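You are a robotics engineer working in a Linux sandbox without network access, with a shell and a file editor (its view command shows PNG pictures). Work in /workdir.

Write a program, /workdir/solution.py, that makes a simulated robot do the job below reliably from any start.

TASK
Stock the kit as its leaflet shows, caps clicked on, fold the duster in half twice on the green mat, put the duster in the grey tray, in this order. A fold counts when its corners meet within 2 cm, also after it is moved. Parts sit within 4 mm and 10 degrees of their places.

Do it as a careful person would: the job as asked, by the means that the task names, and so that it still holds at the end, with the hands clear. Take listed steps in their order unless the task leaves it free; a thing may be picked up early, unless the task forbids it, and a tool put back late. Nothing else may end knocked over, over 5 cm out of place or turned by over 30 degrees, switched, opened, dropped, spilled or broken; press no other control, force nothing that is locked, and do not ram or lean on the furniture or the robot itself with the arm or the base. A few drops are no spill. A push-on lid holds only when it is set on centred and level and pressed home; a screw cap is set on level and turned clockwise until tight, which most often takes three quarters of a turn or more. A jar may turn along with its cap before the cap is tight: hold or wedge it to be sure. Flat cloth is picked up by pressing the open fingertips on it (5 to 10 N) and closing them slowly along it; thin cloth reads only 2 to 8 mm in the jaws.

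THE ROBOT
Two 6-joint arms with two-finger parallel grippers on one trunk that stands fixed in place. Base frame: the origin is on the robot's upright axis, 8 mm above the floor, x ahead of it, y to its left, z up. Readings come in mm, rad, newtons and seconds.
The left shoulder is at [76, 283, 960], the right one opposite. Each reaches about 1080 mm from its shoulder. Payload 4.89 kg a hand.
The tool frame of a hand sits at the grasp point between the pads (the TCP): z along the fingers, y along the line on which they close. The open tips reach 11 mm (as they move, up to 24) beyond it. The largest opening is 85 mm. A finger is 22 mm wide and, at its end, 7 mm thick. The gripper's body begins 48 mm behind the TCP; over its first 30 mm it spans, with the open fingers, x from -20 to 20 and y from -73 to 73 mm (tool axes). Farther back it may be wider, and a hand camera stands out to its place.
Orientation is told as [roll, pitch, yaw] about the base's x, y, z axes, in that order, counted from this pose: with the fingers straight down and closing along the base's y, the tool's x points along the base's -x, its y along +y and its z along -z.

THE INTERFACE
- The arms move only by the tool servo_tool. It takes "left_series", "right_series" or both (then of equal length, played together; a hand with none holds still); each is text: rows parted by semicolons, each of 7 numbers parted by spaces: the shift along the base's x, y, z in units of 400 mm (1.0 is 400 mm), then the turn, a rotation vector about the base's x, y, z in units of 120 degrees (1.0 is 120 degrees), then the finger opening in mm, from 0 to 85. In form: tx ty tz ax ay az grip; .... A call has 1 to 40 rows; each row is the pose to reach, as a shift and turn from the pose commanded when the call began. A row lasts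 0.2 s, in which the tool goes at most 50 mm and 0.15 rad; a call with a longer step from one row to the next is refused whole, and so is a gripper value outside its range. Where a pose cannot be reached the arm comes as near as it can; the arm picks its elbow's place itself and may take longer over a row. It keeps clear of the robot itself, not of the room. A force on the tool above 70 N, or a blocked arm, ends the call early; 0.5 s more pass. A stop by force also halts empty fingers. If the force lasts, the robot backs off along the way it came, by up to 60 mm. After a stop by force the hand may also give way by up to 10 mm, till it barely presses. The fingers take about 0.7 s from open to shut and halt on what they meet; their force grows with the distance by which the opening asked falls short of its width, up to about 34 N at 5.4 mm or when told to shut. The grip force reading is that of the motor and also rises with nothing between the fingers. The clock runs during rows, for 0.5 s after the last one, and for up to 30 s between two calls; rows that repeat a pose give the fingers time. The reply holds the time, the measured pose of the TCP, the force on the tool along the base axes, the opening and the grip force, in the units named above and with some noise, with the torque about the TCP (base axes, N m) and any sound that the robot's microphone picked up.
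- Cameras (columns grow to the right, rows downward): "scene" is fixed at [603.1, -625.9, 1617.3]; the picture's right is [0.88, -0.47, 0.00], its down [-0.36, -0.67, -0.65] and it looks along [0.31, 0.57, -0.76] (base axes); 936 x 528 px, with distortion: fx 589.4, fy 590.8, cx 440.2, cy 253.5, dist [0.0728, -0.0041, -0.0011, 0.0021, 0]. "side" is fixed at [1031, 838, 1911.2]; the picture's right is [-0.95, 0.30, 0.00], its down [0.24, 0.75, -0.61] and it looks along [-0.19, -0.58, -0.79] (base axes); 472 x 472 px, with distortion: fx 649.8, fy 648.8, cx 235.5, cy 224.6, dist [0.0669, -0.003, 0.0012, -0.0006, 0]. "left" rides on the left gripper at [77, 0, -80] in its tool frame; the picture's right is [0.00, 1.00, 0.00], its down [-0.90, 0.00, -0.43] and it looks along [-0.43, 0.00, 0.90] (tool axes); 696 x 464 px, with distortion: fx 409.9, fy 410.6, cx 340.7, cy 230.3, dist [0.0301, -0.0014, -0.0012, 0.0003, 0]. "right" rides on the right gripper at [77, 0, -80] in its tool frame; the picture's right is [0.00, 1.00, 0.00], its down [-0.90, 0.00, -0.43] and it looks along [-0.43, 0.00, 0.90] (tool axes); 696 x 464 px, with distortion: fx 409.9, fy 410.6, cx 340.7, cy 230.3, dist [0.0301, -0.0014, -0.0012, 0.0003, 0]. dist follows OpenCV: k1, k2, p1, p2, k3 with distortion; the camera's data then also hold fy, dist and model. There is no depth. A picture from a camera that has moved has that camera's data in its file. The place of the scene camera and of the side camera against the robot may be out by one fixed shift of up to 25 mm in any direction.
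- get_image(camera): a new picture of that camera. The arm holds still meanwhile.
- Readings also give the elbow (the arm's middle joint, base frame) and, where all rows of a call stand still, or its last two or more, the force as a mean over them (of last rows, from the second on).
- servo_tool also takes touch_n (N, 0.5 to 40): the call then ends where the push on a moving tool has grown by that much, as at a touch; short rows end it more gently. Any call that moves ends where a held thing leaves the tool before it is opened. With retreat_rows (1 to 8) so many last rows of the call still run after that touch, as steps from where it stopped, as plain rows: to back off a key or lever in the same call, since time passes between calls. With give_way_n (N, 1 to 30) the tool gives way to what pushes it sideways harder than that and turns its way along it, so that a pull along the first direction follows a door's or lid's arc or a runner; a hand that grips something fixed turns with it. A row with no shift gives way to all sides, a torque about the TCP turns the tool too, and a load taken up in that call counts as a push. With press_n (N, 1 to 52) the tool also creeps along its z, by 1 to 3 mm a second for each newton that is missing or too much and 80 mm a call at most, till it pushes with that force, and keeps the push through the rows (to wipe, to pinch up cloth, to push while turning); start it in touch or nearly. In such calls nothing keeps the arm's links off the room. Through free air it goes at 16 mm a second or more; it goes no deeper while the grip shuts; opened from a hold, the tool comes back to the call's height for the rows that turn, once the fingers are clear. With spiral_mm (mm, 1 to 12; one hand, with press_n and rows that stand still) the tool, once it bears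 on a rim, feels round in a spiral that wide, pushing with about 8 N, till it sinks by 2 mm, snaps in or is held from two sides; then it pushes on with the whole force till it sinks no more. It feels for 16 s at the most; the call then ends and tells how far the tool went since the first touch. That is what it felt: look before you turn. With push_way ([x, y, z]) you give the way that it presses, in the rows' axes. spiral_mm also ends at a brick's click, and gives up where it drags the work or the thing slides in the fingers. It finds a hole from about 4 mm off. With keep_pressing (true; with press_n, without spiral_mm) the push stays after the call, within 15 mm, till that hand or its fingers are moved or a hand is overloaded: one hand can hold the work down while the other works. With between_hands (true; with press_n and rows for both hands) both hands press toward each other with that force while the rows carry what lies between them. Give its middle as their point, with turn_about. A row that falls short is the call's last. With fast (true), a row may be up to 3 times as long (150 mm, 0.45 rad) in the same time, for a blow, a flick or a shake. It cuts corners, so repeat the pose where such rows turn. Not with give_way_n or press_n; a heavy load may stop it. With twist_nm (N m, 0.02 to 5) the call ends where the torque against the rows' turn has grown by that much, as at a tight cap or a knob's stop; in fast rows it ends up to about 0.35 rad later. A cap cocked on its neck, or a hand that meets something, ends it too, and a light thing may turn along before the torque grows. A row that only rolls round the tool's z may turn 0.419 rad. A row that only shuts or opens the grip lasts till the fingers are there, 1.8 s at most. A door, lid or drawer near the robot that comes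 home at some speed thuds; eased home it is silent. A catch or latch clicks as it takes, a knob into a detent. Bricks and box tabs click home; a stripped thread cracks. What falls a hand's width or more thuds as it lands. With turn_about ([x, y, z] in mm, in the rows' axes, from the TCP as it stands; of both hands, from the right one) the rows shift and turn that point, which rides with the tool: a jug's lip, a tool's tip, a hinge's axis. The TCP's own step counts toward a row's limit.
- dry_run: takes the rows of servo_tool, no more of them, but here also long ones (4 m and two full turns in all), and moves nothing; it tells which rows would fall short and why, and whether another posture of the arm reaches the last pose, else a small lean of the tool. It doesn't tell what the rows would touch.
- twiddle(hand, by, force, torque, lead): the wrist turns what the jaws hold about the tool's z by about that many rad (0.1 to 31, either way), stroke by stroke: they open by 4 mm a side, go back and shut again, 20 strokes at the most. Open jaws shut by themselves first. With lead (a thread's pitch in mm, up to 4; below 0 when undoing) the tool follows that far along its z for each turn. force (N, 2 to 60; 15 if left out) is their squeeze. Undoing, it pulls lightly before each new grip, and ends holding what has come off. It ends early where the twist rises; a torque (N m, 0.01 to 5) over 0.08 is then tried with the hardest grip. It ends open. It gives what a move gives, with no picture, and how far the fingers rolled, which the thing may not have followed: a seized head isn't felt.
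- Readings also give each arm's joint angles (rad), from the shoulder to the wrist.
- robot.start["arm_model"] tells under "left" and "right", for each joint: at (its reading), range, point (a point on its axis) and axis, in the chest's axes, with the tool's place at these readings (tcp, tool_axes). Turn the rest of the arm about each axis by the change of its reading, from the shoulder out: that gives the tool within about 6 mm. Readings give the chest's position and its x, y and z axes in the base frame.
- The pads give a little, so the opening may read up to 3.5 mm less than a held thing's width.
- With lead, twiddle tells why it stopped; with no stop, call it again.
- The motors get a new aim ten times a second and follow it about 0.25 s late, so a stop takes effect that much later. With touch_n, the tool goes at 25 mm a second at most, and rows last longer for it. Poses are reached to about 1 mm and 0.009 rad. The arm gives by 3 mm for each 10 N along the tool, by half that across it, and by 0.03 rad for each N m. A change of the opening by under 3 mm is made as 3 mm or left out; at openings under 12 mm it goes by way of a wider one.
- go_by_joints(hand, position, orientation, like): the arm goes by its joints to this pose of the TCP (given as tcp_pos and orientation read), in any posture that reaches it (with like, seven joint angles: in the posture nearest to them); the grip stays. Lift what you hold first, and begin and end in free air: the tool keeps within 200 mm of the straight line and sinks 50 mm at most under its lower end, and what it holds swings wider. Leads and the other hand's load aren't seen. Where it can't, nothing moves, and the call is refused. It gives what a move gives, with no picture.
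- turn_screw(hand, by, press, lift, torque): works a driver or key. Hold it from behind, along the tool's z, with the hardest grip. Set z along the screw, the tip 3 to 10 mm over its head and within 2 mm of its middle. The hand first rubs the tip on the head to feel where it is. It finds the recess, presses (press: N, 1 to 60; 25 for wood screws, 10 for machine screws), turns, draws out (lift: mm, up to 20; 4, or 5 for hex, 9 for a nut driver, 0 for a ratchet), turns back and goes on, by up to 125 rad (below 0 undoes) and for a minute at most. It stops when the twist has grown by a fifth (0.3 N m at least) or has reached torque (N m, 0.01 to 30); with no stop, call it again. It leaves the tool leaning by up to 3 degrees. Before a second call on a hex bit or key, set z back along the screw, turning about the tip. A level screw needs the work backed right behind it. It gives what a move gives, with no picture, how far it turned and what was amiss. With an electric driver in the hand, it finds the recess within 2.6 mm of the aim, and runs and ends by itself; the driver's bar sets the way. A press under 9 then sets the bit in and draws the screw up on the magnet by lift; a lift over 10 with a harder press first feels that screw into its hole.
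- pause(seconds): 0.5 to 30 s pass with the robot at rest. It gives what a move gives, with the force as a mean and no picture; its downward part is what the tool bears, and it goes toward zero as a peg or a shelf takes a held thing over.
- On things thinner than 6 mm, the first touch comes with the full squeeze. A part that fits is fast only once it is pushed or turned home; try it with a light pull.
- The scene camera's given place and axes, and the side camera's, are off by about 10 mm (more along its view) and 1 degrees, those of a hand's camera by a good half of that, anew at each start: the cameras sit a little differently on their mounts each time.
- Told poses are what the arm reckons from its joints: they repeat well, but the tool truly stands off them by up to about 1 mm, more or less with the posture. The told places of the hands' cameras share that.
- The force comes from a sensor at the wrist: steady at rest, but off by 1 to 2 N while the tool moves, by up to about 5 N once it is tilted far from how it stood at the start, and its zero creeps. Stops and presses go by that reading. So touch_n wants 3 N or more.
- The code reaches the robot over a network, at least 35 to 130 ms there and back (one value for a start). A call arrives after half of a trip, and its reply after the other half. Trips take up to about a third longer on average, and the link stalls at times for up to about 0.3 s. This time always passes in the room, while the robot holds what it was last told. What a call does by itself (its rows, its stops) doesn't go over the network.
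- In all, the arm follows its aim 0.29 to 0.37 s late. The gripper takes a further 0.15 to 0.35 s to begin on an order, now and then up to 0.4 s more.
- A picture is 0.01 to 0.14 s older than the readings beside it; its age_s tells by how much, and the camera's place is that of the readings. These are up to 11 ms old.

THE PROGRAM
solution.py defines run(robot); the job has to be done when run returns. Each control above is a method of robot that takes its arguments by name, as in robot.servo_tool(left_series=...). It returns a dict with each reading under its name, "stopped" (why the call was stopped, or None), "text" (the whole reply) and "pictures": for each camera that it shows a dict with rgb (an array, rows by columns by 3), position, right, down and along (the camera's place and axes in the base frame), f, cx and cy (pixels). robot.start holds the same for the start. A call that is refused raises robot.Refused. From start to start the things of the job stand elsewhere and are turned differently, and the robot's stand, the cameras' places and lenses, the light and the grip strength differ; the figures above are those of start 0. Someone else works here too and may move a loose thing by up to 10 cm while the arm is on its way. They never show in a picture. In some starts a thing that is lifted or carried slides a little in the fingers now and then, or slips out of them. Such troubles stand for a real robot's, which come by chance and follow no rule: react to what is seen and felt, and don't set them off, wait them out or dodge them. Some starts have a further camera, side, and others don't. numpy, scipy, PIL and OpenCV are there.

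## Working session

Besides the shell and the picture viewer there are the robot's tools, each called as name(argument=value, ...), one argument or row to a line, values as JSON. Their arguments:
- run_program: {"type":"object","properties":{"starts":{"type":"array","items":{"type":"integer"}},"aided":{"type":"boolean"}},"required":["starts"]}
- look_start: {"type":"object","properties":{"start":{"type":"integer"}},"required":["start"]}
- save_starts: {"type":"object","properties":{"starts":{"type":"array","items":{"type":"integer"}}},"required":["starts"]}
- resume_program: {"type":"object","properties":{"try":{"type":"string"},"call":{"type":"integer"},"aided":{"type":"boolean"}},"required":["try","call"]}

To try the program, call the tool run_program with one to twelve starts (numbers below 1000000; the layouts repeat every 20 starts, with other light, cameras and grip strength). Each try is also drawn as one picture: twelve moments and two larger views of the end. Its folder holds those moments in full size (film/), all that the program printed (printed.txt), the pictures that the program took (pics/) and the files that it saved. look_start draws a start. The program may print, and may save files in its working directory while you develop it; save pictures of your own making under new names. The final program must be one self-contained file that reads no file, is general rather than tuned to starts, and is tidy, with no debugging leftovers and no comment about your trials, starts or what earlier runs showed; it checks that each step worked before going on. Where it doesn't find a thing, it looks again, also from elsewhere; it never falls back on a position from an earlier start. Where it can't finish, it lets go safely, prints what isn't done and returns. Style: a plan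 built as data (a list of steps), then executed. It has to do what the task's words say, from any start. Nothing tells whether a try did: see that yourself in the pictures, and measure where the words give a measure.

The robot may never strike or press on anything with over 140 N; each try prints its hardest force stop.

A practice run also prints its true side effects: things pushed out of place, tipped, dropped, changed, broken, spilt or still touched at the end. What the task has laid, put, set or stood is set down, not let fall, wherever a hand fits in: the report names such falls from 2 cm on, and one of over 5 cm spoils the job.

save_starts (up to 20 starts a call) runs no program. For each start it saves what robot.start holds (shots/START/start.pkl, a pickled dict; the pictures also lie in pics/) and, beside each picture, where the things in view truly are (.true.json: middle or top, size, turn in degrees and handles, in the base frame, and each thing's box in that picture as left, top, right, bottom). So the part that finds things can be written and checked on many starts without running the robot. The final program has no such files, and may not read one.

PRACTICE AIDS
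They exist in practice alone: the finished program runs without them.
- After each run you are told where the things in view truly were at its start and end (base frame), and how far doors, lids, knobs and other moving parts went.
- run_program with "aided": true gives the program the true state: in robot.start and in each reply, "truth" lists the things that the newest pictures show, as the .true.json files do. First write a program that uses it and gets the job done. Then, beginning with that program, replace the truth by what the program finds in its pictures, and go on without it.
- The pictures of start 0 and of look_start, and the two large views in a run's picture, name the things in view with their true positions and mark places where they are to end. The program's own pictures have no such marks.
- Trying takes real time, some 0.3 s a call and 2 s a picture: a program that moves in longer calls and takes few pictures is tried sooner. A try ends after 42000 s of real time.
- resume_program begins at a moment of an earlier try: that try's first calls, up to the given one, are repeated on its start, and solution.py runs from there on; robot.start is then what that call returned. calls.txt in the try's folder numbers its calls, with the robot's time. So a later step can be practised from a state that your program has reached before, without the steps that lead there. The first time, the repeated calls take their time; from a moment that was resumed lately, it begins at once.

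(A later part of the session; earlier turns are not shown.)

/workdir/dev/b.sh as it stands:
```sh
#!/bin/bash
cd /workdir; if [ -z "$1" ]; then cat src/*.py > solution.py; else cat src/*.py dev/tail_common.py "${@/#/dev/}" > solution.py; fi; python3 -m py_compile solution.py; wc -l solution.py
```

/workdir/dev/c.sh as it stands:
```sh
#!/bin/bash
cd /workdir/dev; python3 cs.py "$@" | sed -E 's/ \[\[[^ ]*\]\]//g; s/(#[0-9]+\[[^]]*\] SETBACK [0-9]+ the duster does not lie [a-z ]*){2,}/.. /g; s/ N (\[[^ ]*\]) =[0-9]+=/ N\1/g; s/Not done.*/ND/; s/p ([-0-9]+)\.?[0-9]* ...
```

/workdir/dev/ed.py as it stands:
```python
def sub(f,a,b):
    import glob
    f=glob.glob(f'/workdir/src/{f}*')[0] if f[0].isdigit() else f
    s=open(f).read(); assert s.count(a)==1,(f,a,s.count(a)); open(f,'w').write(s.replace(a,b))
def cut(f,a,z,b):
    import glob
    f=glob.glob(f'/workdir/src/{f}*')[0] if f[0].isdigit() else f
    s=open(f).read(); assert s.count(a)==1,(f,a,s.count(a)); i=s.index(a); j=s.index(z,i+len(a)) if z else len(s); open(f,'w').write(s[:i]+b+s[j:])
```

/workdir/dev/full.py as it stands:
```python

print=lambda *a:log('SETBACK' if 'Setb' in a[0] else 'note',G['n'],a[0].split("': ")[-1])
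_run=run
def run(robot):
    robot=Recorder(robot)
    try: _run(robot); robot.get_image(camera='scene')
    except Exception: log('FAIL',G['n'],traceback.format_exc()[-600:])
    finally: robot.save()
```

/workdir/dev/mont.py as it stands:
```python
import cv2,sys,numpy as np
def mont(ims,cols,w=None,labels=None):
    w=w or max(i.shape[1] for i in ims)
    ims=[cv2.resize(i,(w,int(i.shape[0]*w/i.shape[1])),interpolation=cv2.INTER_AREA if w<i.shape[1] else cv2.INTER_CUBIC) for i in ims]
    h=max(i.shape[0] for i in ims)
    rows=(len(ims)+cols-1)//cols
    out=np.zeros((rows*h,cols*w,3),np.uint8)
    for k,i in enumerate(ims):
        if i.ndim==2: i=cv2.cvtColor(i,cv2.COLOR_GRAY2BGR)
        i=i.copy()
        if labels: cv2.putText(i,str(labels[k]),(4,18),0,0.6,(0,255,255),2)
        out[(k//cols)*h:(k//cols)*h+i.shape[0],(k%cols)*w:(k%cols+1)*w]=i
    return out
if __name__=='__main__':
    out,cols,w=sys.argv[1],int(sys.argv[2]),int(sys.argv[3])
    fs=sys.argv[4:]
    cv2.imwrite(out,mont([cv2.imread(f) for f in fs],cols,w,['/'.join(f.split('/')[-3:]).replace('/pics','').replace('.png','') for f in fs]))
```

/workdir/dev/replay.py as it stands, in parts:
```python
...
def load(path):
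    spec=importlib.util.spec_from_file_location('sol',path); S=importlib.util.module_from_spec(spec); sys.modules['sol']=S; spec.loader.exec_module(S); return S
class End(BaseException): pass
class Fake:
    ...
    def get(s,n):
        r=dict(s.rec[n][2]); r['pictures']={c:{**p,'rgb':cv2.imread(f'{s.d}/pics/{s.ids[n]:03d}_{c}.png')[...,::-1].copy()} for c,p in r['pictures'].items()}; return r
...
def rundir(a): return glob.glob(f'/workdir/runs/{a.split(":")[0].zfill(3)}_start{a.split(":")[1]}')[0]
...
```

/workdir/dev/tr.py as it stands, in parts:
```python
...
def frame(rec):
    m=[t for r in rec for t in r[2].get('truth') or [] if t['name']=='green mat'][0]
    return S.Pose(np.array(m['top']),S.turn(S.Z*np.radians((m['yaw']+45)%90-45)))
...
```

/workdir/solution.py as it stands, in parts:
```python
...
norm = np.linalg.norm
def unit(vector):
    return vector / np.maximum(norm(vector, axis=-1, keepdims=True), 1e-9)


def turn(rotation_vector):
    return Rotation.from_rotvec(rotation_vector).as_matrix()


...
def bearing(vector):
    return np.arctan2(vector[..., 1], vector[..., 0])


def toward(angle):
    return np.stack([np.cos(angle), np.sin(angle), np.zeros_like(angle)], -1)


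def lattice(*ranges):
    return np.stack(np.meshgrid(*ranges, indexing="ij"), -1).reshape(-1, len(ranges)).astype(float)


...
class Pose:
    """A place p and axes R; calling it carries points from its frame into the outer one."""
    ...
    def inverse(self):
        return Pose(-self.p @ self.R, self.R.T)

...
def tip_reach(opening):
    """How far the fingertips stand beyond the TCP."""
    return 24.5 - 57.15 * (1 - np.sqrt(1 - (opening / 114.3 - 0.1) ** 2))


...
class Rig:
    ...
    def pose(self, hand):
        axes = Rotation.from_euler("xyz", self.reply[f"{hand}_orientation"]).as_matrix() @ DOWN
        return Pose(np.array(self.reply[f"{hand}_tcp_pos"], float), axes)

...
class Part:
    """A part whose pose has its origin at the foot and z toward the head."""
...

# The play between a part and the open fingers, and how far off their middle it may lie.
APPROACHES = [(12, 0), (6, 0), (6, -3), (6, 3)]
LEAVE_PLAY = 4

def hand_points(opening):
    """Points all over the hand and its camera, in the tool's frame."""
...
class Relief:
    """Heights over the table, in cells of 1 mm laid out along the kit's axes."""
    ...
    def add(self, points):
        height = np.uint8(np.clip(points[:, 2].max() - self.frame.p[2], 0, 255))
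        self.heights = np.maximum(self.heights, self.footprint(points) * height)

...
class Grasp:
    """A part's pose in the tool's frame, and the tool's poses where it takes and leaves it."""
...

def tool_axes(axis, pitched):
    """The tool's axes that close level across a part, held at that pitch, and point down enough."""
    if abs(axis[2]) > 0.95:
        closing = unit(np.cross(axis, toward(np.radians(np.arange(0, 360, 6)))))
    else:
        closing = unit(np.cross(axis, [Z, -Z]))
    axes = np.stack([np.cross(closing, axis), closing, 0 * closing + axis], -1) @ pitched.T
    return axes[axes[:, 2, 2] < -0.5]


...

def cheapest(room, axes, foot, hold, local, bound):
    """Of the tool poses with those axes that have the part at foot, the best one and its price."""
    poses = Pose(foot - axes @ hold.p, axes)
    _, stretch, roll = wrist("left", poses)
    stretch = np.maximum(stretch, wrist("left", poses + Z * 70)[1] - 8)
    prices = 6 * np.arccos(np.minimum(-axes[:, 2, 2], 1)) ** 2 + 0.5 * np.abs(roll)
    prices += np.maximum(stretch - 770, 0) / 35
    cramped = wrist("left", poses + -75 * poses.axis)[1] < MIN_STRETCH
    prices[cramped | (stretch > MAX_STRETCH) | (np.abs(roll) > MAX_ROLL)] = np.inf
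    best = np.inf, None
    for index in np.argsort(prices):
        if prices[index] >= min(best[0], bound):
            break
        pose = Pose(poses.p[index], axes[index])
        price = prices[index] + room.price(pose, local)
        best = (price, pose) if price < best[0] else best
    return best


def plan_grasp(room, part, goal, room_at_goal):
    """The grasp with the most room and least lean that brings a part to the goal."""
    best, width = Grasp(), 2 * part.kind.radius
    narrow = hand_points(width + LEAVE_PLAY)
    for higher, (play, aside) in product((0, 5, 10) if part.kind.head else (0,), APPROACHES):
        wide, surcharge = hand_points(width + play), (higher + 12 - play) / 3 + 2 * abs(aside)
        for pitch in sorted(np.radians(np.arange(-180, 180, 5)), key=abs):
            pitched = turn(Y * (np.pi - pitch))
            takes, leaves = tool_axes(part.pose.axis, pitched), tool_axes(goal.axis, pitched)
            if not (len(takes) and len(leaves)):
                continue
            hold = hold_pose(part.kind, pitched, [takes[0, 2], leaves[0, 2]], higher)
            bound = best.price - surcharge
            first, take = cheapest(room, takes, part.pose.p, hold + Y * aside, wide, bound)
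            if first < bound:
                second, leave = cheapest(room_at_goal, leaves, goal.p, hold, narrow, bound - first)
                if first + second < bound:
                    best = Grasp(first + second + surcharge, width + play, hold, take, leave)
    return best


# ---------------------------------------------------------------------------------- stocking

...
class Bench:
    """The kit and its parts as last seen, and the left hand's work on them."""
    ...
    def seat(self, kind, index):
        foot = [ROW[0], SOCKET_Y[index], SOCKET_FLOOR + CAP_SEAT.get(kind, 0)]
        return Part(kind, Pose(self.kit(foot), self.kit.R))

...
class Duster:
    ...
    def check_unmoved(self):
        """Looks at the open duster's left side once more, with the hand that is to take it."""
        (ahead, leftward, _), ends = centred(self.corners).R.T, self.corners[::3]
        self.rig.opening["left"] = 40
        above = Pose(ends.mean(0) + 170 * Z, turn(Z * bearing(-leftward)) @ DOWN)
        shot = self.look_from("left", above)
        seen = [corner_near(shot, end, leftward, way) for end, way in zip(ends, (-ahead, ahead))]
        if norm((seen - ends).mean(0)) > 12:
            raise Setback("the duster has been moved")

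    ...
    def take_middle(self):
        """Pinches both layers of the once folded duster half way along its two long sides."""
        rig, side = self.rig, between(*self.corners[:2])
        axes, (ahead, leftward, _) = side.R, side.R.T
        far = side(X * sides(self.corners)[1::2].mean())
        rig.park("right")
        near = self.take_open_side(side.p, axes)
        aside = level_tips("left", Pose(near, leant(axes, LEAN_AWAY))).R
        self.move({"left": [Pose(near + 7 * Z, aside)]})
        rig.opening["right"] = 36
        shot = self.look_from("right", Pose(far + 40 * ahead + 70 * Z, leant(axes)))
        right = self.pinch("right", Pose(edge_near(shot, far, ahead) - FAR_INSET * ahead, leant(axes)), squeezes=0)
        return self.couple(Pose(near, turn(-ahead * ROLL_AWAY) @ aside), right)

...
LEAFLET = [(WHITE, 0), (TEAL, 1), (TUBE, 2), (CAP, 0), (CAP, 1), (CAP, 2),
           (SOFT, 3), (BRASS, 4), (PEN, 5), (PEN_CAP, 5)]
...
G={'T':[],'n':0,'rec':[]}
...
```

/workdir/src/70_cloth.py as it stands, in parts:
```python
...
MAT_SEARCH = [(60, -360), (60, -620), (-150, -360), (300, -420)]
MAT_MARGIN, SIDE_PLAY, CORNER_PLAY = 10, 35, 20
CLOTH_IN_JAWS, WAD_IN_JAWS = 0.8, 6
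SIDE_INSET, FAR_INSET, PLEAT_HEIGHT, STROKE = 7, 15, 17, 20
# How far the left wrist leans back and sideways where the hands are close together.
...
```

```bash
cd /workdir/dev; cat tail_common.py; python3 - <<'E'
from ed import *
sub('70',"MAT_MARGIN, SIDE_PLAY, CORNER_PLAY = 10, 35, 20\n","MAT_MARGIN, SIDE_PLAY, CORNER_PLAY = 10, 35, 20\nLANE = -10\n")
E
python3 -c "import pyflakes; print(pyflakes.__version__)"; cat /workdir/runs/058_start15/log.txt | tail -30; ls /workdir/runs/058_start15 /workdir/runs/058_start15/film
```

```text
import sys,pickle,time,traceback,functools
np.set_printoptions(precision=2,suppress=True,linewidth=200)
G={'T':[],'n':0,'rec':[]}
def log(*a):
    line=' '.join(str(x) for x in a)
    if G.get('replay'): sys.stdout.write(line+'\n'); return
    with open('log.txt','a') as f: f.write(line+'\n')
def tfind(tr,name): return [t for t in tr if t['name']==name]
TN={'white bottle':'contact cleaner bottle','teal bottle':'screen cleaner bottle','swab tube':'swab tube','red brush':'soft brush','yellow brush':'brass brush','pen':'contact pen','bottle cap':'bottle cap','pen cap':'pen cap'}
def terr(part):
    c=part.pose(Z*part.kind.length/2); L=tfind(G['T'],TN[part.kind.name])
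    if not L: return 'no truth'
    t=min(L,key=lambda t:norm(t['centre']-c)); return f"{(c-t['centre']).round(1)} tilt {t['tilt']}/{np.degrees(np.arccos(np.clip(part.pose.axis[2],-1,1))):.0f}"+(f" yaw {t['yaw']}/{np.degrees(bearing(part.pose.axis)):.0f}" if t['tilt']>5 else '')
def brief(r,h='left'):
    extra=[l[:70] for l in r['text'].split('\n') if not l.startswith(('left','right','chest','time_s'))]
    return f"t={r['time_s']} p={r[h+'_tcp_pos']} F={r[h+'_ft_force']} w={r[h+'_gripper_width']} gf={r[h+'_gripper_force']} {extra or ''}"
class Recorder:
    def __init__(s,robot):
        s.robot=robot; s.start=robot.start; s.Refused=robot.Refused; s.note('start',{},robot.start)
    def note(s,name,kw,r):
        if r.get('truth'): G['T']=r['truth']
        G['rec'].append((name,kw,{**r,'pictures':{c:{k:v for k,v in p.items() if k!='rgb'} for c,p in r.get('pictures',{}).items()}}))
        for l in r.get('text','').split('\n') if name!='start' else []:
            if l.startswith('heard') or (l.startswith('stopped') and 'as much as was asked' not in l) or 'went since' in l: log('     !',G['n'],l[:110])
    def __getattr__(s,name):
        def call(**kw):
            G['n']+=1; r=getattr(s.robot,name)(**kw); s.note(name,kw,r); return r
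        return call
    def save(s):
        if not G.get('replay'): pickle.dump(G['rec'],open('rec.pkl','wb'))
def after(owner,name):
    def deco(f):
        old=owner[name] if isinstance(owner,dict) else getattr(owner,name)
        @functools.wraps(old)
        def new(*a,**k):
            r=old(*a,**k); f(r,*a,**k); return r
        owner.__setitem__(name,new) if isinstance(owner,dict) else setattr(owner,name,new)
    return deco
def heldnow(b): return Part(b.held.kind,b.rig.pose('left')@b.held.pose)
def traytruth(kit):
    L=tfind(G['T'],'grey tray'); return (kit.p+4*Z-L[0]['top'],round(np.degrees(bearing(kit.R[:,0]))-L[0]['yaw']-90,1).item()) if L else ''
@after(globals(),'calibrate')
def _(r,rig,hand,kit): log('cal',hand,r.p,rig.trim[hand],rig.gain[hand],*traytruth(r))
@after(Bench,'survey')
def _(r,b,*a): log('survey',G['n'],len(b.loose),'; '.join(f'{p.kind.name} {terr(p)}' for p in b.loose if 'no' in terr(p) or max(abs(float(v)) for v in terr(p)[1:].split(']')[0].split())>2.5) if G['T'] else [p.kind.name for p in b.loose])
@after(Bench,'take')
def _(r,b,part,g): log(' take',G['n'],part.kind.name,'price',round(g.price,1),'lean',*(round(norm(attitude('left',p)[:2]),2) for p in (g.take,g.leave)),terr(heldnow(b)),b.rig.width('left'),b.rig.reply['left_gripper_force'])
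@after(Bench,'track_kit')
def _(r,b,shot,sh,i=None): log('  track',G['n'],i,r,*traytruth(b.kit),terr(b.seat(b.stacks[i][-1],i)) if i is not None and b.stacks[i] else '','held '+terr(heldnow(b)) if b.held else '')
@after(Bench,'check_hold')
def _(r,b,*a): log('  HOLD',G['n'],terr(heldnow(b)))
@after(Bench,'lower')
def _(r,b,axes,foot,*a): log('  lower',G['n'],round(b.height_over(foot),1),terr(heldnow(b)))
@after(globals(),'bore_shade')
def _(r,shot,cap): log('  bore',G['n'],round(float(r),2),terr(cap))
  track 186 2 [0.48 0.75 0.95 0.74 0.8  0.96] [-0.06 -0.8  -1.54] 0.0 [ 0.6 -1.9 -2.5] tilt 0/0 
     ! 188 heard: snap
  track 192 2 [0.91 1.   1.   1.   0.93 0.76] [-0.71  0.51 -1.54] -0.1 [ 0.   0.1 -1.5] tilt 0/0 
 take 198 red brush price 6.2 lean 0.26 0.26 [-0.5  0.1 -1.8] tilt 1/0 14.0 21.8
  track 201 3 [0.   0.79 1.   0.93 0.95 0.98] [-0.09 -0.01 -1.54] -0.1  held [-0.4  0.8 -2.1] tilt 1/0
  lower 206 -0.2 [-0.7 -0.2 -1.7] tilt 1/0
  track 211 3 [0.   0.81 0.96 0.51 1.   0.9 ] [-0.33 -0.11 -1.54] -0.2 [-0.9 -0.4 -1.5] tilt 0/0 
 take 217 yellow brush price 17.5 lean 0.44 0.44 [-0.9 -0.5 -1.7] tilt 0/0 14.0 22.1
  track 220 4 [1.   0.94 1.   0.72 0.82 0.8 ] [-0.28  0.21 -1.54] 0.1  held [-1.2 -0.3 -1.2] tilt 0/0
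  lower 226 -0.2 [-0.9 -0.  -1.7] tilt 0/0
  track 231 4 [1.   1.   1.   0.61 0.67 0.72] [-0.35  0.76 -1.54] 0.0 [-1.5 -0.8 -1.5] tilt 0/0 
 take 237 pen price 12.6 lean 0.52 0.52 [-0.3 -0.1 -1.8] tilt 0/0 18.1 22.9
  track 240 5 [0.85 0.89 0.93 0.63 0.   0.81] [-0.05  0.29 -1.54] 0.2  held [-0.6 -0.7 -1.5] tilt 0/0
  lower 246 -0.1 [-0.3 -0.5 -1.7] tilt 1/0
  track 251 5 [0.91 0.94 0.96 0.64 0.65 0.6 ] [-0.12  0.4  -1.54] 0.2 [-0.9  0.9 -1.5] tilt 0/0 
  bore 254 0.27 [ 1.2 -3.1 -2.5] tilt 90/90 yaw -83.0/-83
SETBACK 254 there is no way to grasp the pen cap
  track 258 None [1.   1.   1.   0.72 0.61 0.69] [-0.55  0.03 -1.54] 0.0  
survey 276 1 
  bore 279 0.21 [ 1.2 -2.7 -2.3] tilt 90/90 yaw -83.0/-83
SETBACK 279 there is no way to grasp the pen cap
  track 283 None [1.   1.   0.99 0.71 0.63 0.67] [-0.6   0.05 -1.54] -0.0  
survey 301 1 
  bore 304 0.23 [ 0.8 -2.6 -2.3] tilt 90/91 yaw -83.0/-83
SETBACK 304 there is no way to grasp the pen cap
  track 308 None [1.   1.   0.99 0.76 0.66 0.68] [-0.57  0.19 -1.54] 0.0  
survey 326 1 
  bore 329 0.22 [ 0.9 -2.5 -2.1] tilt 90/91 yaw -83.0/-83
SETBACK 329 there is no way to grasp the pen cap
note 333 Not done: fit the pen cap at socket 6; find the duster; fold the duster in half; fold the duster in half again; lay the duster in the tray.
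/workdir/runs/058_start15:
calls.txt
film
film.png
log.txt
pics
printed.txt
rec.pkl
solution.py

/workdir/runs/058_start15/film:
00_0s.png
01_22s.png
02_51s.png
03_84s.png
04_108s.png
05_135s.png
06_181s.png
07_228s.png
08_285s.png
09_353s.png
10_439s.png
11_500s.pngTraceback (most recent call last):
  File "<string>", line 1, in <module>
    import pyflakes; print(pyflakes.__version__)
    ^^^^^^^^^^^^^^^
ModuleNotFoundError: No module named 'pyflakes'
```

```bash
cd /workdir/dev; cat > undef.py <<'E'
import ast,builtins,sys,glob
src=''.join(open(f).read() for f in sorted(glob.glob('/workdir/src/*.py')))
t=ast.parse(src)
stores=set(dir(builtins)); loads={}
for n in ast.walk(t):
    if isinstance(n,ast.Name):
        if isinstance(n.ctx,ast.Load): loads[n.id]=loads.get(n.id,0)+1
        else: stores.add(n.id)
    elif isinstance(n,(ast.FunctionDef,ast.ClassDef)): stores.add(n.name)
    elif isinstance(n,ast.arg): stores.add(n.arg)
    elif isinstance(n,ast.alias): stores.add((n.asname or n.name).split('.')[0])
    elif isinstance(n,ast.ExceptHandler) and n.name: stores.add(n.name)
print('undefined',[k for k in loads if k not in stores])
attrs={n.attr for n in ast.walk(t) if isinstance(n,ast.Attribute)}
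print('unused',[k for k in stores if k not in loads and k not in dir(builtins) and k not in attrs])
import symtable
st=symtable.symtable(src,'s','exec'); G={s.get_name() for s in st.get_symbols() if s.is_assigned() or s.is_imported() or s.is_namespace()}|set(dir(builtins))
def walk(tb):
    for s in tb.get_symbols():
        if s.is_global() and s.is_referenced() and s.get_name() not in G: print('undefined global',tb.get_name(),s.get_name())
        if tb.get_type()=='function' and s.is_local() and not s.is_referenced() and s.get_name() not in('_','self','.0') and not any(s.get_name() in [q.get_name() for q in c.get_symbols() if q.is_free()] for c in tb.get_children()): print('unused local',tb.get_name(),s.get_name())
    for c in tb.get_children(): walk(c)
walk(st)
for i,l in enumerate(src.split('\n')):
    if len(l)>100 and len(sys.argv)>1: print(i+1,len(l),l)
E
python3 undef.py; ./b.sh c_common.py full.py
cat > t1.py <<'E'
import sys
from replay import *
d=rundir('058:15'); S=load('/workdir/solution.py'); S.G['replay']=True; S.log=lambda *a:None
old=S.Bench.route
def route(b,part,index):
    if part.kind is S.PEN_CAP:
        import pickle
        K=b.kit; print('kit',K.p,np.degrees(S.bearing(K.R[:,0]))); print(part.pose.p,part.pose.axis, K.inverse(part.pose.p), b.seat(part.kind,index).pose.p)
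        pickle.dump((K.p,K.R,part.pose.p,part.pose.R,b.clutter.heights,b.clutter.frame.p,b.clutter.frame.R),open('/tmp/pc.pkl','wb'))
        raise End(0)
    return old(b,part,index)
S.Bench.route=route
try: S.run(Fake(d))
except End: pass
E
time python3 t1.py; rm -f /tmp/m.png; cp /workdir/runs/058_start15/film/10_439s.png /tmp/m.png
```

```text
undefined []
unused ['__add__', '_', '__matmul__', '__init__', '__call__', 'run']
unused local lathe ring
unused local trace hand
unused local finger_boxes tip
unused local follow first
unused local appearances numbers
unused local appearances points
unused local body_images head
unused local lambda numbers
unused local clutter_relief block
unused local views colours
unused local __init__ clutter
unused local __init__ known
unused local fitted but
unused local room but_part
unused local travel level
unused local survey area
unused local lambda numbers
unused local check_socket axes
unused local check_socket top
unused local course frame
unused local rub drift
unused local carry frames
unused local carry grip
unused local leave frame
unused local leave way
unused local leave grip
unused local check_unmoved shot
unused local take_middle leftward
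1726 solution.py
kit [779.88  44.4  725.46] 8.232223050078018
[998.76 350.33 733.57] [ 0.12 -0.99 -0.  ] [260.43 271.44   8.11] [942.08 -29.13 811.46]
real	0m26.484s
user	0m26.455s
sys	0m0.653s
```

View /tmp/m.png

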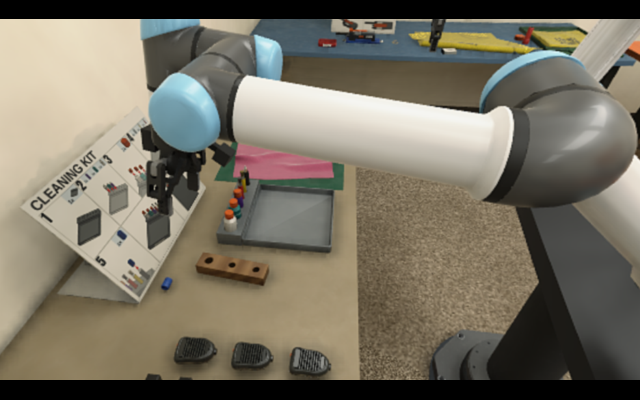

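```bash
cd /workdir/dev; python3 - <<'E'
from ed import *
sub('50','''# The play between a part and the open fingers, and how far off their middle it may lie.
APPROACHES = [(12, 0), (6, 0), (6, -3), (6, 3)]
''','''# Ways to close in on a part: the play between it and the open fingers, how far off their middle
# it lies, and how far their closing line slants.
APPROACHES = [(12, 0, 0), (6, 0, 0), (6, -3, 0), (6, 3, 0),
              (6, 0, -0.13), (6, 0, 0.13), (6, 0, -0.24), (6, 0, 0.24)]
''')
cut('50','def tool_axes','def cheapest','''def tool_axes(axis, pitched, slant=0):
    """The tool's axes that close across a part, held at that pitch, and point down enough."""
    if abs(axis[2]) > 0.95:
        closing = unit(np.cross(axis, toward(np.radians(np.arange(0, 360, 6)))))
    else:
        closing = unit(np.cross(axis, [Z, -Z])) @ turn(axis * slant)
    axes = np.stack([np.cross(closing, axis), closing, 0 * closing + axis], -1) @ pitched.T
    return axes[axes[:, 2, 2] < -0.5]


def hold_pose(kind, pitched, ups, higher):
    """Where a part sits in the fingers, so that their tips clear what it rests on at both ends."""
    tip, axis = tip_reach(2 * kind.radius), pitched[:, 2]
    corners = lattice([-11, 11], [-kind.radius - 7, kind.radius + 7], [tip])
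    centre, along = Z * (tip - 10), kind.barrel / 2
    for up in sorted(ups, key=lambda up: abs(up @ axis)):
        above = np.max((centre - corners) @ up)
        if abs(up @ axis) < 0.95:
            centre = centre - up * (X + Z) * max(0, above - kind.radius + 1.5)
        else:
            along = kind.keep_free + higher + above if up @ axis > 0 else kind.length - 1.5 - above
    return Pose(centre - axis * along, pitched)


''')
cut('50','def plan_grasp',None,'''def plan_grasp(room, part, goal, room_at_goal):
    """The grasp with the most room and least lean that brings a part to the goal."""
    best, width = Grasp(), 2 * part.kind.radius
    narrow = hand_points(width + LEAVE_PLAY)
    for higher, (play, aside, slant) in product((0, 5, 10) if part.kind.head else (0,), APPROACHES):
        surcharge = (higher + 12 - play) / 3 + 2 * abs(aside) + 100 * abs(slant)
        wide = hand_points(width + play)
        for pitch in sorted(np.radians(np.arange(-180, 180, 5)), key=abs):
            pitched, bound = turn(Y * (np.pi - pitch)), best.price - surcharge
            takes, leaves = tool_axes(part.pose.axis, pitched, slant), tool_axes(goal.axis, pitched)
            if bound < 0 or not (len(takes) and len(leaves)):
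                continue
            hold = hold_pose(part.kind, pitched, [takes[0, 2], leaves[0, 2]], higher)
            first, take = cheapest(room, takes, part.pose.p, hold + Y * aside, wide, bound)
            if first < bound:
                second, leave = cheapest(room_at_goal, leaves, goal.p, hold, narrow, bound - first)
                if first + second < bound:
                    best = Grasp(first + second + surcharge, width + play, hold, take, leave)
    return best


''')
sub('70',"        axes, (ahead, leftward, _) = side.R, side.R.T\n","        axes, ahead = side.R, side.R @ X\n")
sub('70',"norm((seen - ends).mean(0)) > 12","norm((seen - ends).mean(0)) > 15")
E
./b.sh c_common.py full.py
cat > t2.py <<'E'
import sys,time
from replay import *
S=load('/workdir/solution.py'); S.G['replay']=True
Kp,KR,pp,pR,h,fp,fR=pickle.load(open('/tmp/pc.pkl','rb'))
b=S.Bench(None); b.kit=S.Pose(Kp,KR); b.clutter=S.Relief(S.Pose(fp,fR),h)
for k,i in S.LEAFLET[:-1]: b.stacks[i].append(k)
for dx in (-40,0,20,40):
    part=S.Part(S.PEN_CAP,S.Pose(pp+[dx,0,0],pR)); b.loose=[part]
    t=time.time(); g,st=b.route(part,5); print(dx,g.price,st and b.kit.inverse(st.pose.p),g.hold and (g.hold.p,g.hold.axis,g.take.R.round(2).tolist()),time.time()-t)
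E
python3 t2.py
```

```text
1728 solution.py
-40 2.037953769736532 [-40.01  -7.48  13.  ] (array([12.75,  0.  , 16.72]), array([-1.  ,  0.  ,  0.09]), [[-0.12, 0.99, 0.01], [0.99, 0.12, -0.08], [-0.08, 0.0, -1.0]]) 2.8392317295074463
0 20.343300274378528 [-40.01  -7.48  13.  ] (array([12.92,  0.  , 18.68]), array([-1.  ,  0.  ,  0.09]), [[-0.11, 0.98, 0.14], [0.99, 0.12, -0.07], [-0.08, 0.13, -0.99]]) 3.4012291431427
20 inf None None 3.639590263366699
40 inf None None 3.5582003593444824
```

```bash
cd /workdir/dev; python3 - <<'E'
from ed import *
sub('50',"[-kind.radius - 7, kind.radius + 7]","[-kind.radius - 10, kind.radius + 10]")
E
./b.sh c_common.py full.py; python3 t2.py; cat full.py; cat cs.py
```

```text
1728 solution.py
-40 2.037953769736532 [-40.01  -7.48  13.  ] (array([12.75,  0.  , 16.72]), array([-1.  ,  0.  ,  0.09]), [[-0.12, 0.99, 0.01], [0.99, 0.12, -0.08], [-0.08, 0.0, -1.0]]) 2.841848850250244
0 20.342143941510866 [-40.01  -7.48  13.  ] (array([12.95,  0.  , 19.07]), array([-1.  ,  0.  ,  0.09]), [[-0.11, 0.98, 0.14], [0.99, 0.12, -0.07], [-0.08, 0.13, -0.99]]) 3.3762590885162354
20 46.401391933597935 [-40.01  -7.48  13.  ] (array([13.1 ,  0.  , 20.86]), array([-1.  ,  0.  ,  0.09]), [[-0.1, 0.96, 0.25], [0.99, 0.11, -0.06], [-0.08, 0.24, -0.97]]) 3.6960222721099854
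40 48.17173519361371 [-40.01  -7.48  13.  ] (array([15.09,  0.  , 19.36]), array([-0.94,  0.  ,  0.34]), [[-0.03, 0.96, 0.26], [0.94, 0.11, -0.31], [-0.33, 0.24, -0.91]]) 3.540292978286743

print=lambda *a:log('SETBACK' if 'Setb' in a[0] else 'note',G['n'],a[0].split("': ")[-1])
_run=run
def run(robot):
    robot=Recorder(robot)
    try: _run(robot); robot.get_image(camera='scene')
    except Exception: log('FAIL',G['n'],traceback.format_exc()[-600:])
    finally: robot.save()
"""cs.py RUN: compact cloth summary"""
import sys,glob,re,numpy as np
for run in sys.argv[1:]:
  for d in sorted(glob.glob(f'/workdir/runs/{run}_*'),key=lambda d:int(d.split('start')[1])):
    out=[d.split('/')[-1].replace('_start',':')]
    for l in open(d+'/log.txt'):
        w=l.split()
        if not w: continue
        if w[0]=='pinch': out.append(w[3])
        elif w[0]=='wad': out.append(f'({w[3]})')
        elif w[0]=='insp' and 'own' in l:
            C=np.array(eval(w[3])); top=w[w.index('top')+1]; al=int(w[w.index('all')+1])
            out.append(f'#{w[1]}[x{C[2,0]},{C[3,0]} d{C[1,0]-C[2,0]},{C[0,0]-C[3,0]} t{top}]' if al>250 else f"#{w[1]}[={al}= x{','.join(map(str,C[1:,0]-C[0,0]))} y{','.join(map(str,C[1:,1]-C[0,1]))} t{top}]")
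        elif w[0]=='note': out.append(' '.join(w[1:])[:60].replace('The job is done.','OK'))
        elif w[0] in('FAIL','SETBACK'): out.append(' '.join(w[:2]) if w[0]=='FAIL' else l[:70].strip())
        elif 'Setback:' in l or 'Error' in l or 'Refused' in l: out.append(l[:90].strip())
    print(*out)
```

run_program(
  starts=[15,115,200,201,202,203],
  aided=true,
)

```text
start 15: the program ran to its end; ended at 671 s after 392 calls; force stops 0; side effects: none; picture: runs/059_start15/film.png
truly, at the start (base frame, mm): contact cleaner bottle middle [660.0, 254.0, 767.0], turned -4.0 degrees; screen cleaner bottle middle [595.0, 168.0, 767.0], turned -52.0 degrees; swab tube middle [739.0, 215.0, 767.0], turned 67.0 degrees; soft brush middle [807.0, 264.0, 785.0], turned -89.0 degrees; brass brush middle [867.0, 266.0, 785.0], turned -89.0 degrees; contact pen middle [927.0, 267.0, 782.0], turned -89.0 degrees; bottle cap middle [644.0, 346.0, 736.0], turned 113.0 degrees; bottle cap middle [711.0, 392.0, 736.0], turned 151.0 degrees; bottle cap middle [785.0, 397.0, 736.0], turned -122.0 degrees; pen cap middle [999.0, 341.0, 736.0], turned -83.0 degrees; duster middle [907.0, -286.0, 729.0], its own corners [[698.0, -183.0, 729.0], [795.0, -496.0, 728.0], [1112.0, -384.0, 728.0], [1020.0, -97.0, 728.0]], 96% lying open; green mat top [896.0, -303.0, 727.0], turned -82.0 degrees; grey tray top [780.0, 44.0, 731.0], turned -82.0 degrees; small microphone middle [632.0, 442.0, 742.0], turned -85.0 degrees; spare battery pack middle [600.0, 559.0, 770.0], turned -82.0 degrees; cleaning kit middle [812.0, 49.0, 747.0], turned -82.0 degrees
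truly, at the end (base frame, mm): contact cleaner bottle middle [915.0, 158.0, 775.0], turned -4.0 degrees; screen cleaner bottle middle [922.0, 114.0, 775.0], turned -107.0 degrees; swab tube middle [928.0, 72.0, 775.0], turned 14.0 degrees; soft brush middle [933.0, 38.0, 787.0], turned -155.0 degrees; brass brush middle [937.0, 6.0, 787.0], turned -172.0 degrees; contact pen middle [942.0, -30.0, 784.0], turned -68.0 degrees; bottle cap middle [915.0, 158.0, 812.0], turned 71.0 degrees; bottle cap middle [928.0, 72.0, 812.0], turned 85.0 degrees; bottle cap middle [922.0, 114.0, 812.0], turned -176.0 degrees; pen cap middle [942.0, -30.0, 826.0], turned 148.0 degrees; duster middle [736.0, -246.0, 730.0], its own corners [[634.0, -89.0, 737.0], [676.0, -423.0, 729.0], [680.0, -422.0, 728.0], [652.0, -89.0, 733.0]], 50% lying open; green mat top [896.0, -303.0, 727.0], turned -82.0 degrees; grey tray top [780.0, 44.0, 731.0], turned -82.0 degrees; spare battery pack middle [651.0, 566.0, 770.0], turned -82.0 degrees; small microphone middle [632.0, 442.0, 742.0], turned -85.0 degrees; spare battery pack middle [703.0, 573.0, 770.0], turned -82.0 degrees

start 115: the program ran to its end; ended at 629 s after 392 calls; force stops 0; side effects: none; picture: runs/059_start115/film.png
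truly, at the start (base frame, mm): contact cleaner bottle middle [660.0, 254.0, 766.0], turned -4.0 degrees; screen cleaner bottle middle [595.0, 168.0, 766.0], turned -52.0 degrees; swab tube middle [739.0, 215.0, 766.0], turned 67.0 degrees; soft brush middle [807.0, 264.0, 784.0], turned -89.0 degrees; brass brush middle [867.0, 266.0, 784.0], turned -89.0 degrees; contact pen middle [927.0, 267.0, 781.0], turned -89.0 degrees; bottle cap middle [644.0, 346.0, 735.0], turned 113.0 degrees; bottle cap middle [711.0, 392.0, 735.0], turned 151.0 degrees; bottle cap middle [785.0, 397.0, 735.0], turned -122.0 degrees; pen cap middle [999.0, 341.0, 735.0], turned -83.0 degrees; duster middle [907.0, -286.0, 729.0], its own corners [[698.0, -183.0, 728.0], [795.0, -496.0, 728.0], [1112.0, -384.0, 728.0], [1020.0, -97.0, 728.0]], 96% lying open; green mat top [896.0, -303.0, 727.0], turned -82.0 degrees; grey tray top [780.0, 44.0, 730.0], turned -82.0 degrees; small microphone middle [632.0, 442.0, 741.0], turned -85.0 degrees; spare battery pack middle [600.0, 559.0, 769.0], turned -82.0 degrees; small microphone middle [743.0, 458.0, 741.0], turned -80.0 degrees
truly, at the end (base frame, mm): contact cleaner bottle middle [915.0, 158.0, 774.0], turned -3.0 degrees; screen cleaner bottle middle [921.0, 113.0, 774.0], turned -107.0 degrees; swab tube middle [928.0, 72.0, 774.0], turned 20.0 degrees; soft brush middle [933.0, 37.0, 786.0], turned -155.0 degrees; brass brush middle [937.0, 7.0, 786.0], turned -64.0 degrees; contact pen middle [943.0, -30.0, 783.0], turned -71.0 degrees; bottle cap middle [915.0, 158.0, 811.0], turned 72.0 degrees; bottle cap middle [928.0, 72.0, 811.0], turned 85.0 degrees; bottle cap middle [921.0, 113.0, 811.0], turned -175.0 degrees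; pen cap middle [943.0, -30.0, 825.0], turned 152.0 degrees; duster middle [739.0, -245.0, 730.0], its own corners [[637.0, -88.0, 732.0], [676.0, -421.0, 729.0], [679.0, -417.0, 727.0], [694.0, -93.0, 727.0]], 50% lying open; green mat top [896.0, -303.0, 727.0], turned -82.0 degrees; grey tray top [780.0, 44.0, 730.0], turned -82.0 degrees; spare battery pack middle [600.0, 559.0, 769.0], turned -82.0 degrees; spare battery pack middle [651.0, 566.0, 769.0], turned -82.0 degrees; small microphone middle [632.0, 442.0, 741.0], turned -85.0 degrees

start 200: the program ran to its end; ended at 692 s after 416 calls; force stops 0; side effects: none; picture: runs/059_start200/film.png
truly, at the start (base frame, mm): contact cleaner bottle middle [766.0, 436.0, 777.0], turned -110.0 degrees; screen cleaner bottle middle [599.0, 446.0, 777.0], turned 166.0 degrees; swab tube middle [533.0, 359.0, 777.0], turned -170.0 degrees; soft brush middle [786.0, 356.0, 795.0], turned -92.0 degrees; brass brush middle [846.0, 354.0, 795.0], turned -92.0 degrees; contact pen middle [906.0, 352.0, 792.0], turned -92.0 degrees; bottle cap middle [528.0, 241.0, 746.0], turned 13.0 degrees; bottle cap middle [571.0, 516.0, 746.0], turned 161.0 degrees; bottle cap middle [637.0, 372.0, 746.0], turned 155.0 degrees; pen cap middle [583.0, 360.0, 746.0], turned -120.0 degrees; duster middle [753.0, -199.0, 740.0], its own corners [[556.0, -75.0, 739.0], [620.0, -396.0, 739.0], [946.0, -318.0, 739.0], [885.0, -23.0, 739.0]], 97% lying open; green mat top [753.0, -199.0, 738.0], turned -89.0 degrees; grey tray top [680.0, 159.0, 741.0], turned -89.0 degrees; small microphone middle [582.0, 572.0, 752.0], turned -92.0 degrees; small microphone middle [693.0, 575.0, 752.0], turned -87.0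 degrees; spare battery pack middle [564.0, 692.0, 780.0], turned -89.0 degrees
truly, at the end (base frame, mm): contact cleaner bottle middle [828.0, 257.0, 785.0], turned -92.0 degrees; screen cleaner bottle middle [830.0, 211.0, 785.0], turned 75.0 degrees; swab tube middle [830.0, 169.0, 785.0], turned 100.0 degrees; soft brush middle [831.0, 134.0, 797.0], turned -177.0 degrees; brass brush middle [831.0, 102.0, 797.0], turned -159.0 degrees; contact pen middle [833.0, 66.0, 794.0], turned -176.0 degrees; bottle cap middle [830.0, 169.0, 822.0], turned -47.0 degrees; bottle cap middle [830.0, 211.0, 822.0], turned 59.0 degrees; bottle cap middle [828.0, 257.0, 822.0], turned 102.0 degrees; pen cap middle [833.0, 66.0, 836.0], turned 34.0 degrees; duster middle [674.0, 145.0, 744.0], its own corners [[603.0, 60.0, 742.0], [605.0, 53.0, 747.0], [610.0, 55.0, 745.0], [611.0, 55.0, 743.0]], 26% lying open; green mat top [753.0, -199.0, 738.0], turned -89.0 degrees; grey tray top [680.0, 159.0, 741.0], turned -89.0 degrees; spare battery pack middle [564.0, 692.0, 780.0], turned -89.0 degrees; small microphone middle [582.0, 572.0, 752.0], turned -92.0 degrees; spare battery pack middle [616.0, 693.0, 780.0], turned -89.0 degrees

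start 201: the program ran to its end; ended at 721 s after 411 calls; force stops 0; side effects: none; picture: runs/059_start201/film.png
truly, at the start (base frame, mm): contact cleaner bottle middle [647.0, 390.0, 767.0], turned 19.0 degrees; screen cleaner bottle middle [588.0, 285.0, 767.0], turned 105.0 degrees; swab tube middle [881.0, 356.0, 767.0], turned 166.0 degrees; soft brush middle [819.0, 258.0, 785.0], turned -74.0 degrees; brass brush middle [877.0, 275.0, 785.0], turned -74.0 degrees; contact pen middle [934.0, 292.0, 782.0], turned -74.0 degrees; bottle cap middle [919.0, 400.0, 736.0], turned -77.0 degrees; bottle cap middle [824.0, 367.0, 736.0], turned 92.0 degrees; bottle cap middle [639.0, 239.0, 736.0], turned 87.0 degrees; pen cap middle [742.0, 327.0, 736.0], turned 158.0 degrees; duster middle [906.0, -242.0, 729.0], its own corners [[698.0, -139.0, 729.0], [795.0, -451.0, 728.0], [1111.0, -340.0, 728.0], [1019.0, -52.0, 728.0]], 96% lying open; green mat top [893.0, -259.0, 727.0], turned -83.0 degrees; grey tray top [782.0, 90.0, 731.0], turned -83.0 degrees; small microphone middle [640.0, 490.0, 741.0], turned -86.0 degrees; small microphone middle [751.0, 505.0, 741.0], turned -81.0 degrees; spare battery pack middle [610.0, 607.0, 770.0], turned -83.0 degrees
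truly, at the end (base frame, mm): contact cleaner bottle middle [919.0, 202.0, 775.0], turned 1.0 degrees; screen cleaner bottle middle [925.0, 157.0, 775.0], turned 39.0 degrees; swab tube middle [931.0, 116.0, 775.0], turned 118.0 degrees; soft brush middle [935.0, 81.0, 787.0], turned -152.0 degrees; brass brush middle [939.0, 50.0, 787.0], turned -158.0 degrees; contact pen middle [943.0, 13.0, 784.0], turned -68.0 degrees; bottle cap middle [925.0, 157.0, 812.0], turned -131.0 degrees; bottle cap middle [919.0, 202.0, 812.0], turned 50.0 degrees; bottle cap middle [931.0, 116.0, 812.0], turned 51.0 degrees; pen cap middle [943.0, 13.0, 825.0], turned -150.0 degrees; duster middle [774.0, 83.0, 734.0], its own corners [[714.0, -9.0, 731.0], [713.0, -15.0, 735.0], [718.0, -15.0, 734.0], [720.0, -11.0, 733.0]], 26% lying open; green mat top [893.0, -259.0, 727.0], turned -83.0 degrees; grey tray top [782.0, 90.0, 731.0], turned -83.0 degrees; spare battery pack middle [610.0, 607.0, 770.0], turned -83.0 degrees; spare battery pack middle [661.0, 614.0, 770.0], turned -83.0 degrees; small microphone middle [640.0, 490.0, 741.0], turned -86.0 degrees

start 202: the program ran to its end; ended at 706 s after 398 calls; force stops 0; side effects: none; picture: runs/059_start202/film.png
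truly, at the start (base frame, mm): contact cleaner bottle middle [813.0, 485.0, 774.0], turned -166.0 degrees; screen cleaner bottle middle [927.0, 416.0, 774.0], turned 39.0 degrees; swab tube middle [887.0, 474.0, 774.0], turned 114.0 degrees; soft brush middle [786.0, 331.0, 792.0], turned -92.0 degrees; brass brush middle [846.0, 329.0, 792.0], turned -92.0 degrees; contact pen middle [906.0, 327.0, 789.0], turned -92.0 degrees; bottle cap middle [672.0, 409.0, 743.0], turned -81.0 degrees; bottle cap middle [752.0, 422.0, 743.0], turned -167.0 degrees; bottle cap middle [617.0, 511.0, 743.0], turned 50.0 degrees; pen cap middle [598.0, 316.0, 743.0], turned -172.0 degrees; duster middle [728.0, -177.0, 737.0], its own corners [[548.0, -30.0, 736.0], [573.0, -356.0, 736.0], [906.0, -318.0, 736.0], [881.0, -18.0, 736.0]], 96% lying open; green mat top [728.0, -202.0, 735.0], turned -94.0 degrees; grey tray top [687.0, 162.0, 738.0], turned -94.0 degrees; small microphone middle [624.0, 582.0, 749.0], turned -97.0 degrees; small microphone middle [736.0, 574.0, 749.0], turned -92.0 degrees; spare battery pack middle [616.0, 702.0, 777.0], turned -94.0 degrees
truly, at the end (base frame, mm): contact cleaner bottle middle [842.0, 246.0, 782.0], turned 158.0 degrees; screen cleaner bottle middle [839.0, 200.0, 782.0], turned -39.0 degrees; swab tube middle [837.0, 158.0, 782.0], turned 12.0 degrees; soft brush middle [835.0, 124.0, 794.0], turned -176.0 degrees; brass brush middle [832.0, 91.0, 794.0], turned -158.0 degrees; contact pen middle [830.0, 55.0, 791.0], turned -165.0 degrees; bottle cap middle [842.0, 246.0, 820.0], turned -141.0 degrees; bottle cap middle [839.0, 200.0, 820.0], turned 115.0 degrees; bottle cap middle [837.0, 158.0, 820.0], turned -46.0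 degrees; pen cap middle [830.0, 55.0, 833.0], turned -98.0 degrees; duster middle [681.0, 152.0, 742.0], its own corners [[602.0, 71.0, 739.0], [606.0, 66.0, 744.0], [611.0, 68.0, 742.0], [609.0, 70.0, 741.0]], 26% lying open; green mat top [728.0, -202.0, 735.0], turned -94.0 degrees; grey tray top [687.0, 162.0, 738.0], turned -94.0 degrees; small microphone middle [624.0, 582.0, 749.0], turned -97.0 degrees; spare battery pack middle [616.0, 702.0, 777.0], turned -94.0 degrees; spare battery pack middle [668.0, 699.0, 777.0], turned -94.0 degrees

start 203: the program ran to its end; ended at 675 s after 403 calls; force stops 0; side effects: none; picture: runs/059_start203/film.png
truly, at the start (base frame, mm): contact cleaner bottle middle [672.0, 282.0, 784.0], turned -55.0 degrees; screen cleaner bottle middle [850.0, 323.0, 784.0], turned 22.0 degrees; swab tube middle [835.0, 204.0, 784.0], turned -166.0 degrees; soft brush middle [767.0, 159.0, 802.0], turned -101.0 degrees; brass brush middle [826.0, 148.0, 802.0], turned -101.0 degrees; contact pen middle [885.0, 136.0, 799.0], turned -101.0 degrees; bottle cap middle [530.0, 245.0, 753.0], turned -75.0 degrees; bottle cap middle [705.0, 203.0, 753.0], turned -37.0 degrees; bottle cap middle [719.0, 327.0, 753.0], turned 9.0 degrees; pen cap middle [578.0, 196.0, 753.0], turned 5.0 degrees; duster middle [636.0, -323.0, 746.0], its own corners [[477.0, -153.0, 746.0], [457.0, -480.0, 745.0], [793.0, -487.0, 745.0], [808.0, -186.0, 745.0]], 96% lying open; green mat top [628.0, -344.0, 744.0], turned -102.0 degrees; grey tray top [636.0, 22.0, 748.0], turned -102.0 degrees; small microphone middle [632.0, 447.0, 759.0], turned -105.0 degrees; cleaning kit middle [668.0, 15.0, 764.0], turned -102.0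 degrees; small microphone middle [741.0, 424.0, 759.0], turned -100.0 degrees
truly, at the end (base frame, mm): contact cleaner bottle middle [802.0, 84.0, 792.0], turned -115.0 degrees; screen cleaner bottle middle [793.0, 39.0, 792.0], turned -62.0 degrees; swab tube middle [785.0, -2.0, 792.0], turned 31.0 degrees; soft brush middle [778.0, -36.0, 804.0], turned -173.0 degrees; brass brush middle [771.0, -67.0, 804.0], turned -166.0 degrees; contact pen middle [765.0, -102.0, 801.0], turned -20.0 degrees; bottle cap middle [785.0, -2.0, 829.0], turned -147.0 degrees; bottle cap middle [793.0, 39.0, 829.0], turned -103.0 degrees; bottle cap middle [802.0, 84.0, 829.0], turned -42.0 degrees; pen cap middle [765.0, -102.0, 843.0], turned -154.0 degrees; duster middle [628.0, 15.0, 751.0], its own corners [[547.0, -56.0, 749.0], [539.0, -59.0, 753.0], [544.0, -60.0, 752.0], [548.0, -59.0, 750.0]], 26% lying open; green mat top [628.0, -344.0, 744.0], turned -102.0 degrees; grey tray top [636.0, 22.0, 748.0], turned -102.0 degrees; spare battery pack middle [641.0, 567.0, 787.0], turned -102.0 degrees; spare battery pack middle [692.0, 557.0, 787.0], turned -102.0 degrees; small microphone middle [632.0, 447.0, 759.0], turned -105.0 degrees
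```

```bash
cd /workdir/dev; ./c.sh 059
```

```text
059:15 #324[x157,108 d-329,-331 t20] #335[x150,101 d-326,-330 t19] c2,1 c5,0 2.4 3.2 SETBACK 353 a hand was held up: None .. 391 ND
059:115 #335[x152,99 d-331,-328 t15] c0,0 c6,4 2.4 2.8 SETBACK 353 a hand was held up: None .. 391 ND
059:200 SETBACK 254 the pen cap is not in the jaws c4,1 c10,4 2.9 2.9 #342[x-193,-195 d-7,-9 t11] p-1 p18 2.3 3.2 #378[=12= x-7,0,5 y-9,-10,-10 t18] N[0,0] c6,0 (6.4) 6.4 c-3,2 4.1 #409[=9= x2,7,8 y-7,-5,-5 t17] N[0,0] 415 OK
059:201 #311[x175,121 d-328,-332 t24] c2,1 c5,3 2.8 2.8 #337[x-206,-206 d-8,-7 t12] p-1 p19 2.4 3.2 #373[=12= x-6,-1,5 y-10,-11,-5 t18] N[0,0] c0,0 (6.8) 6.8 c-6,1 4.0 #404[=8= x-1,4,6 y-5,-6,-2 t18] N[0,0] 410 OK
059:202 c1,0 c8,1 2.8 3.2 #324[x-188,-195 d-12,-7 t14] p-1 p16 4.0 3.6 #360[=13= x-5,1,6 y-11,-12,-8 t17] N[0,0] c-4,6 (6.4) 6.4 c-3,1 4.4 #391[=10= x4,9,7 y-5,-3,-1 t16] N[-4,6] 397 OK
059:203 c2,2 c7,1 2.9 2.9 #329[x-196,-192 d-7,-9 t11] p-1 p18 2.9 3.5 #365[=15= x-3,-4,2 y-14,-7,-5 t20] N[0,0] c3,0 (6.4) 6.4 c-6,1 5.1 #396[=9= x-7,-2,2 y-4,-4,-3 t23] N[0,0] 402 OK
```

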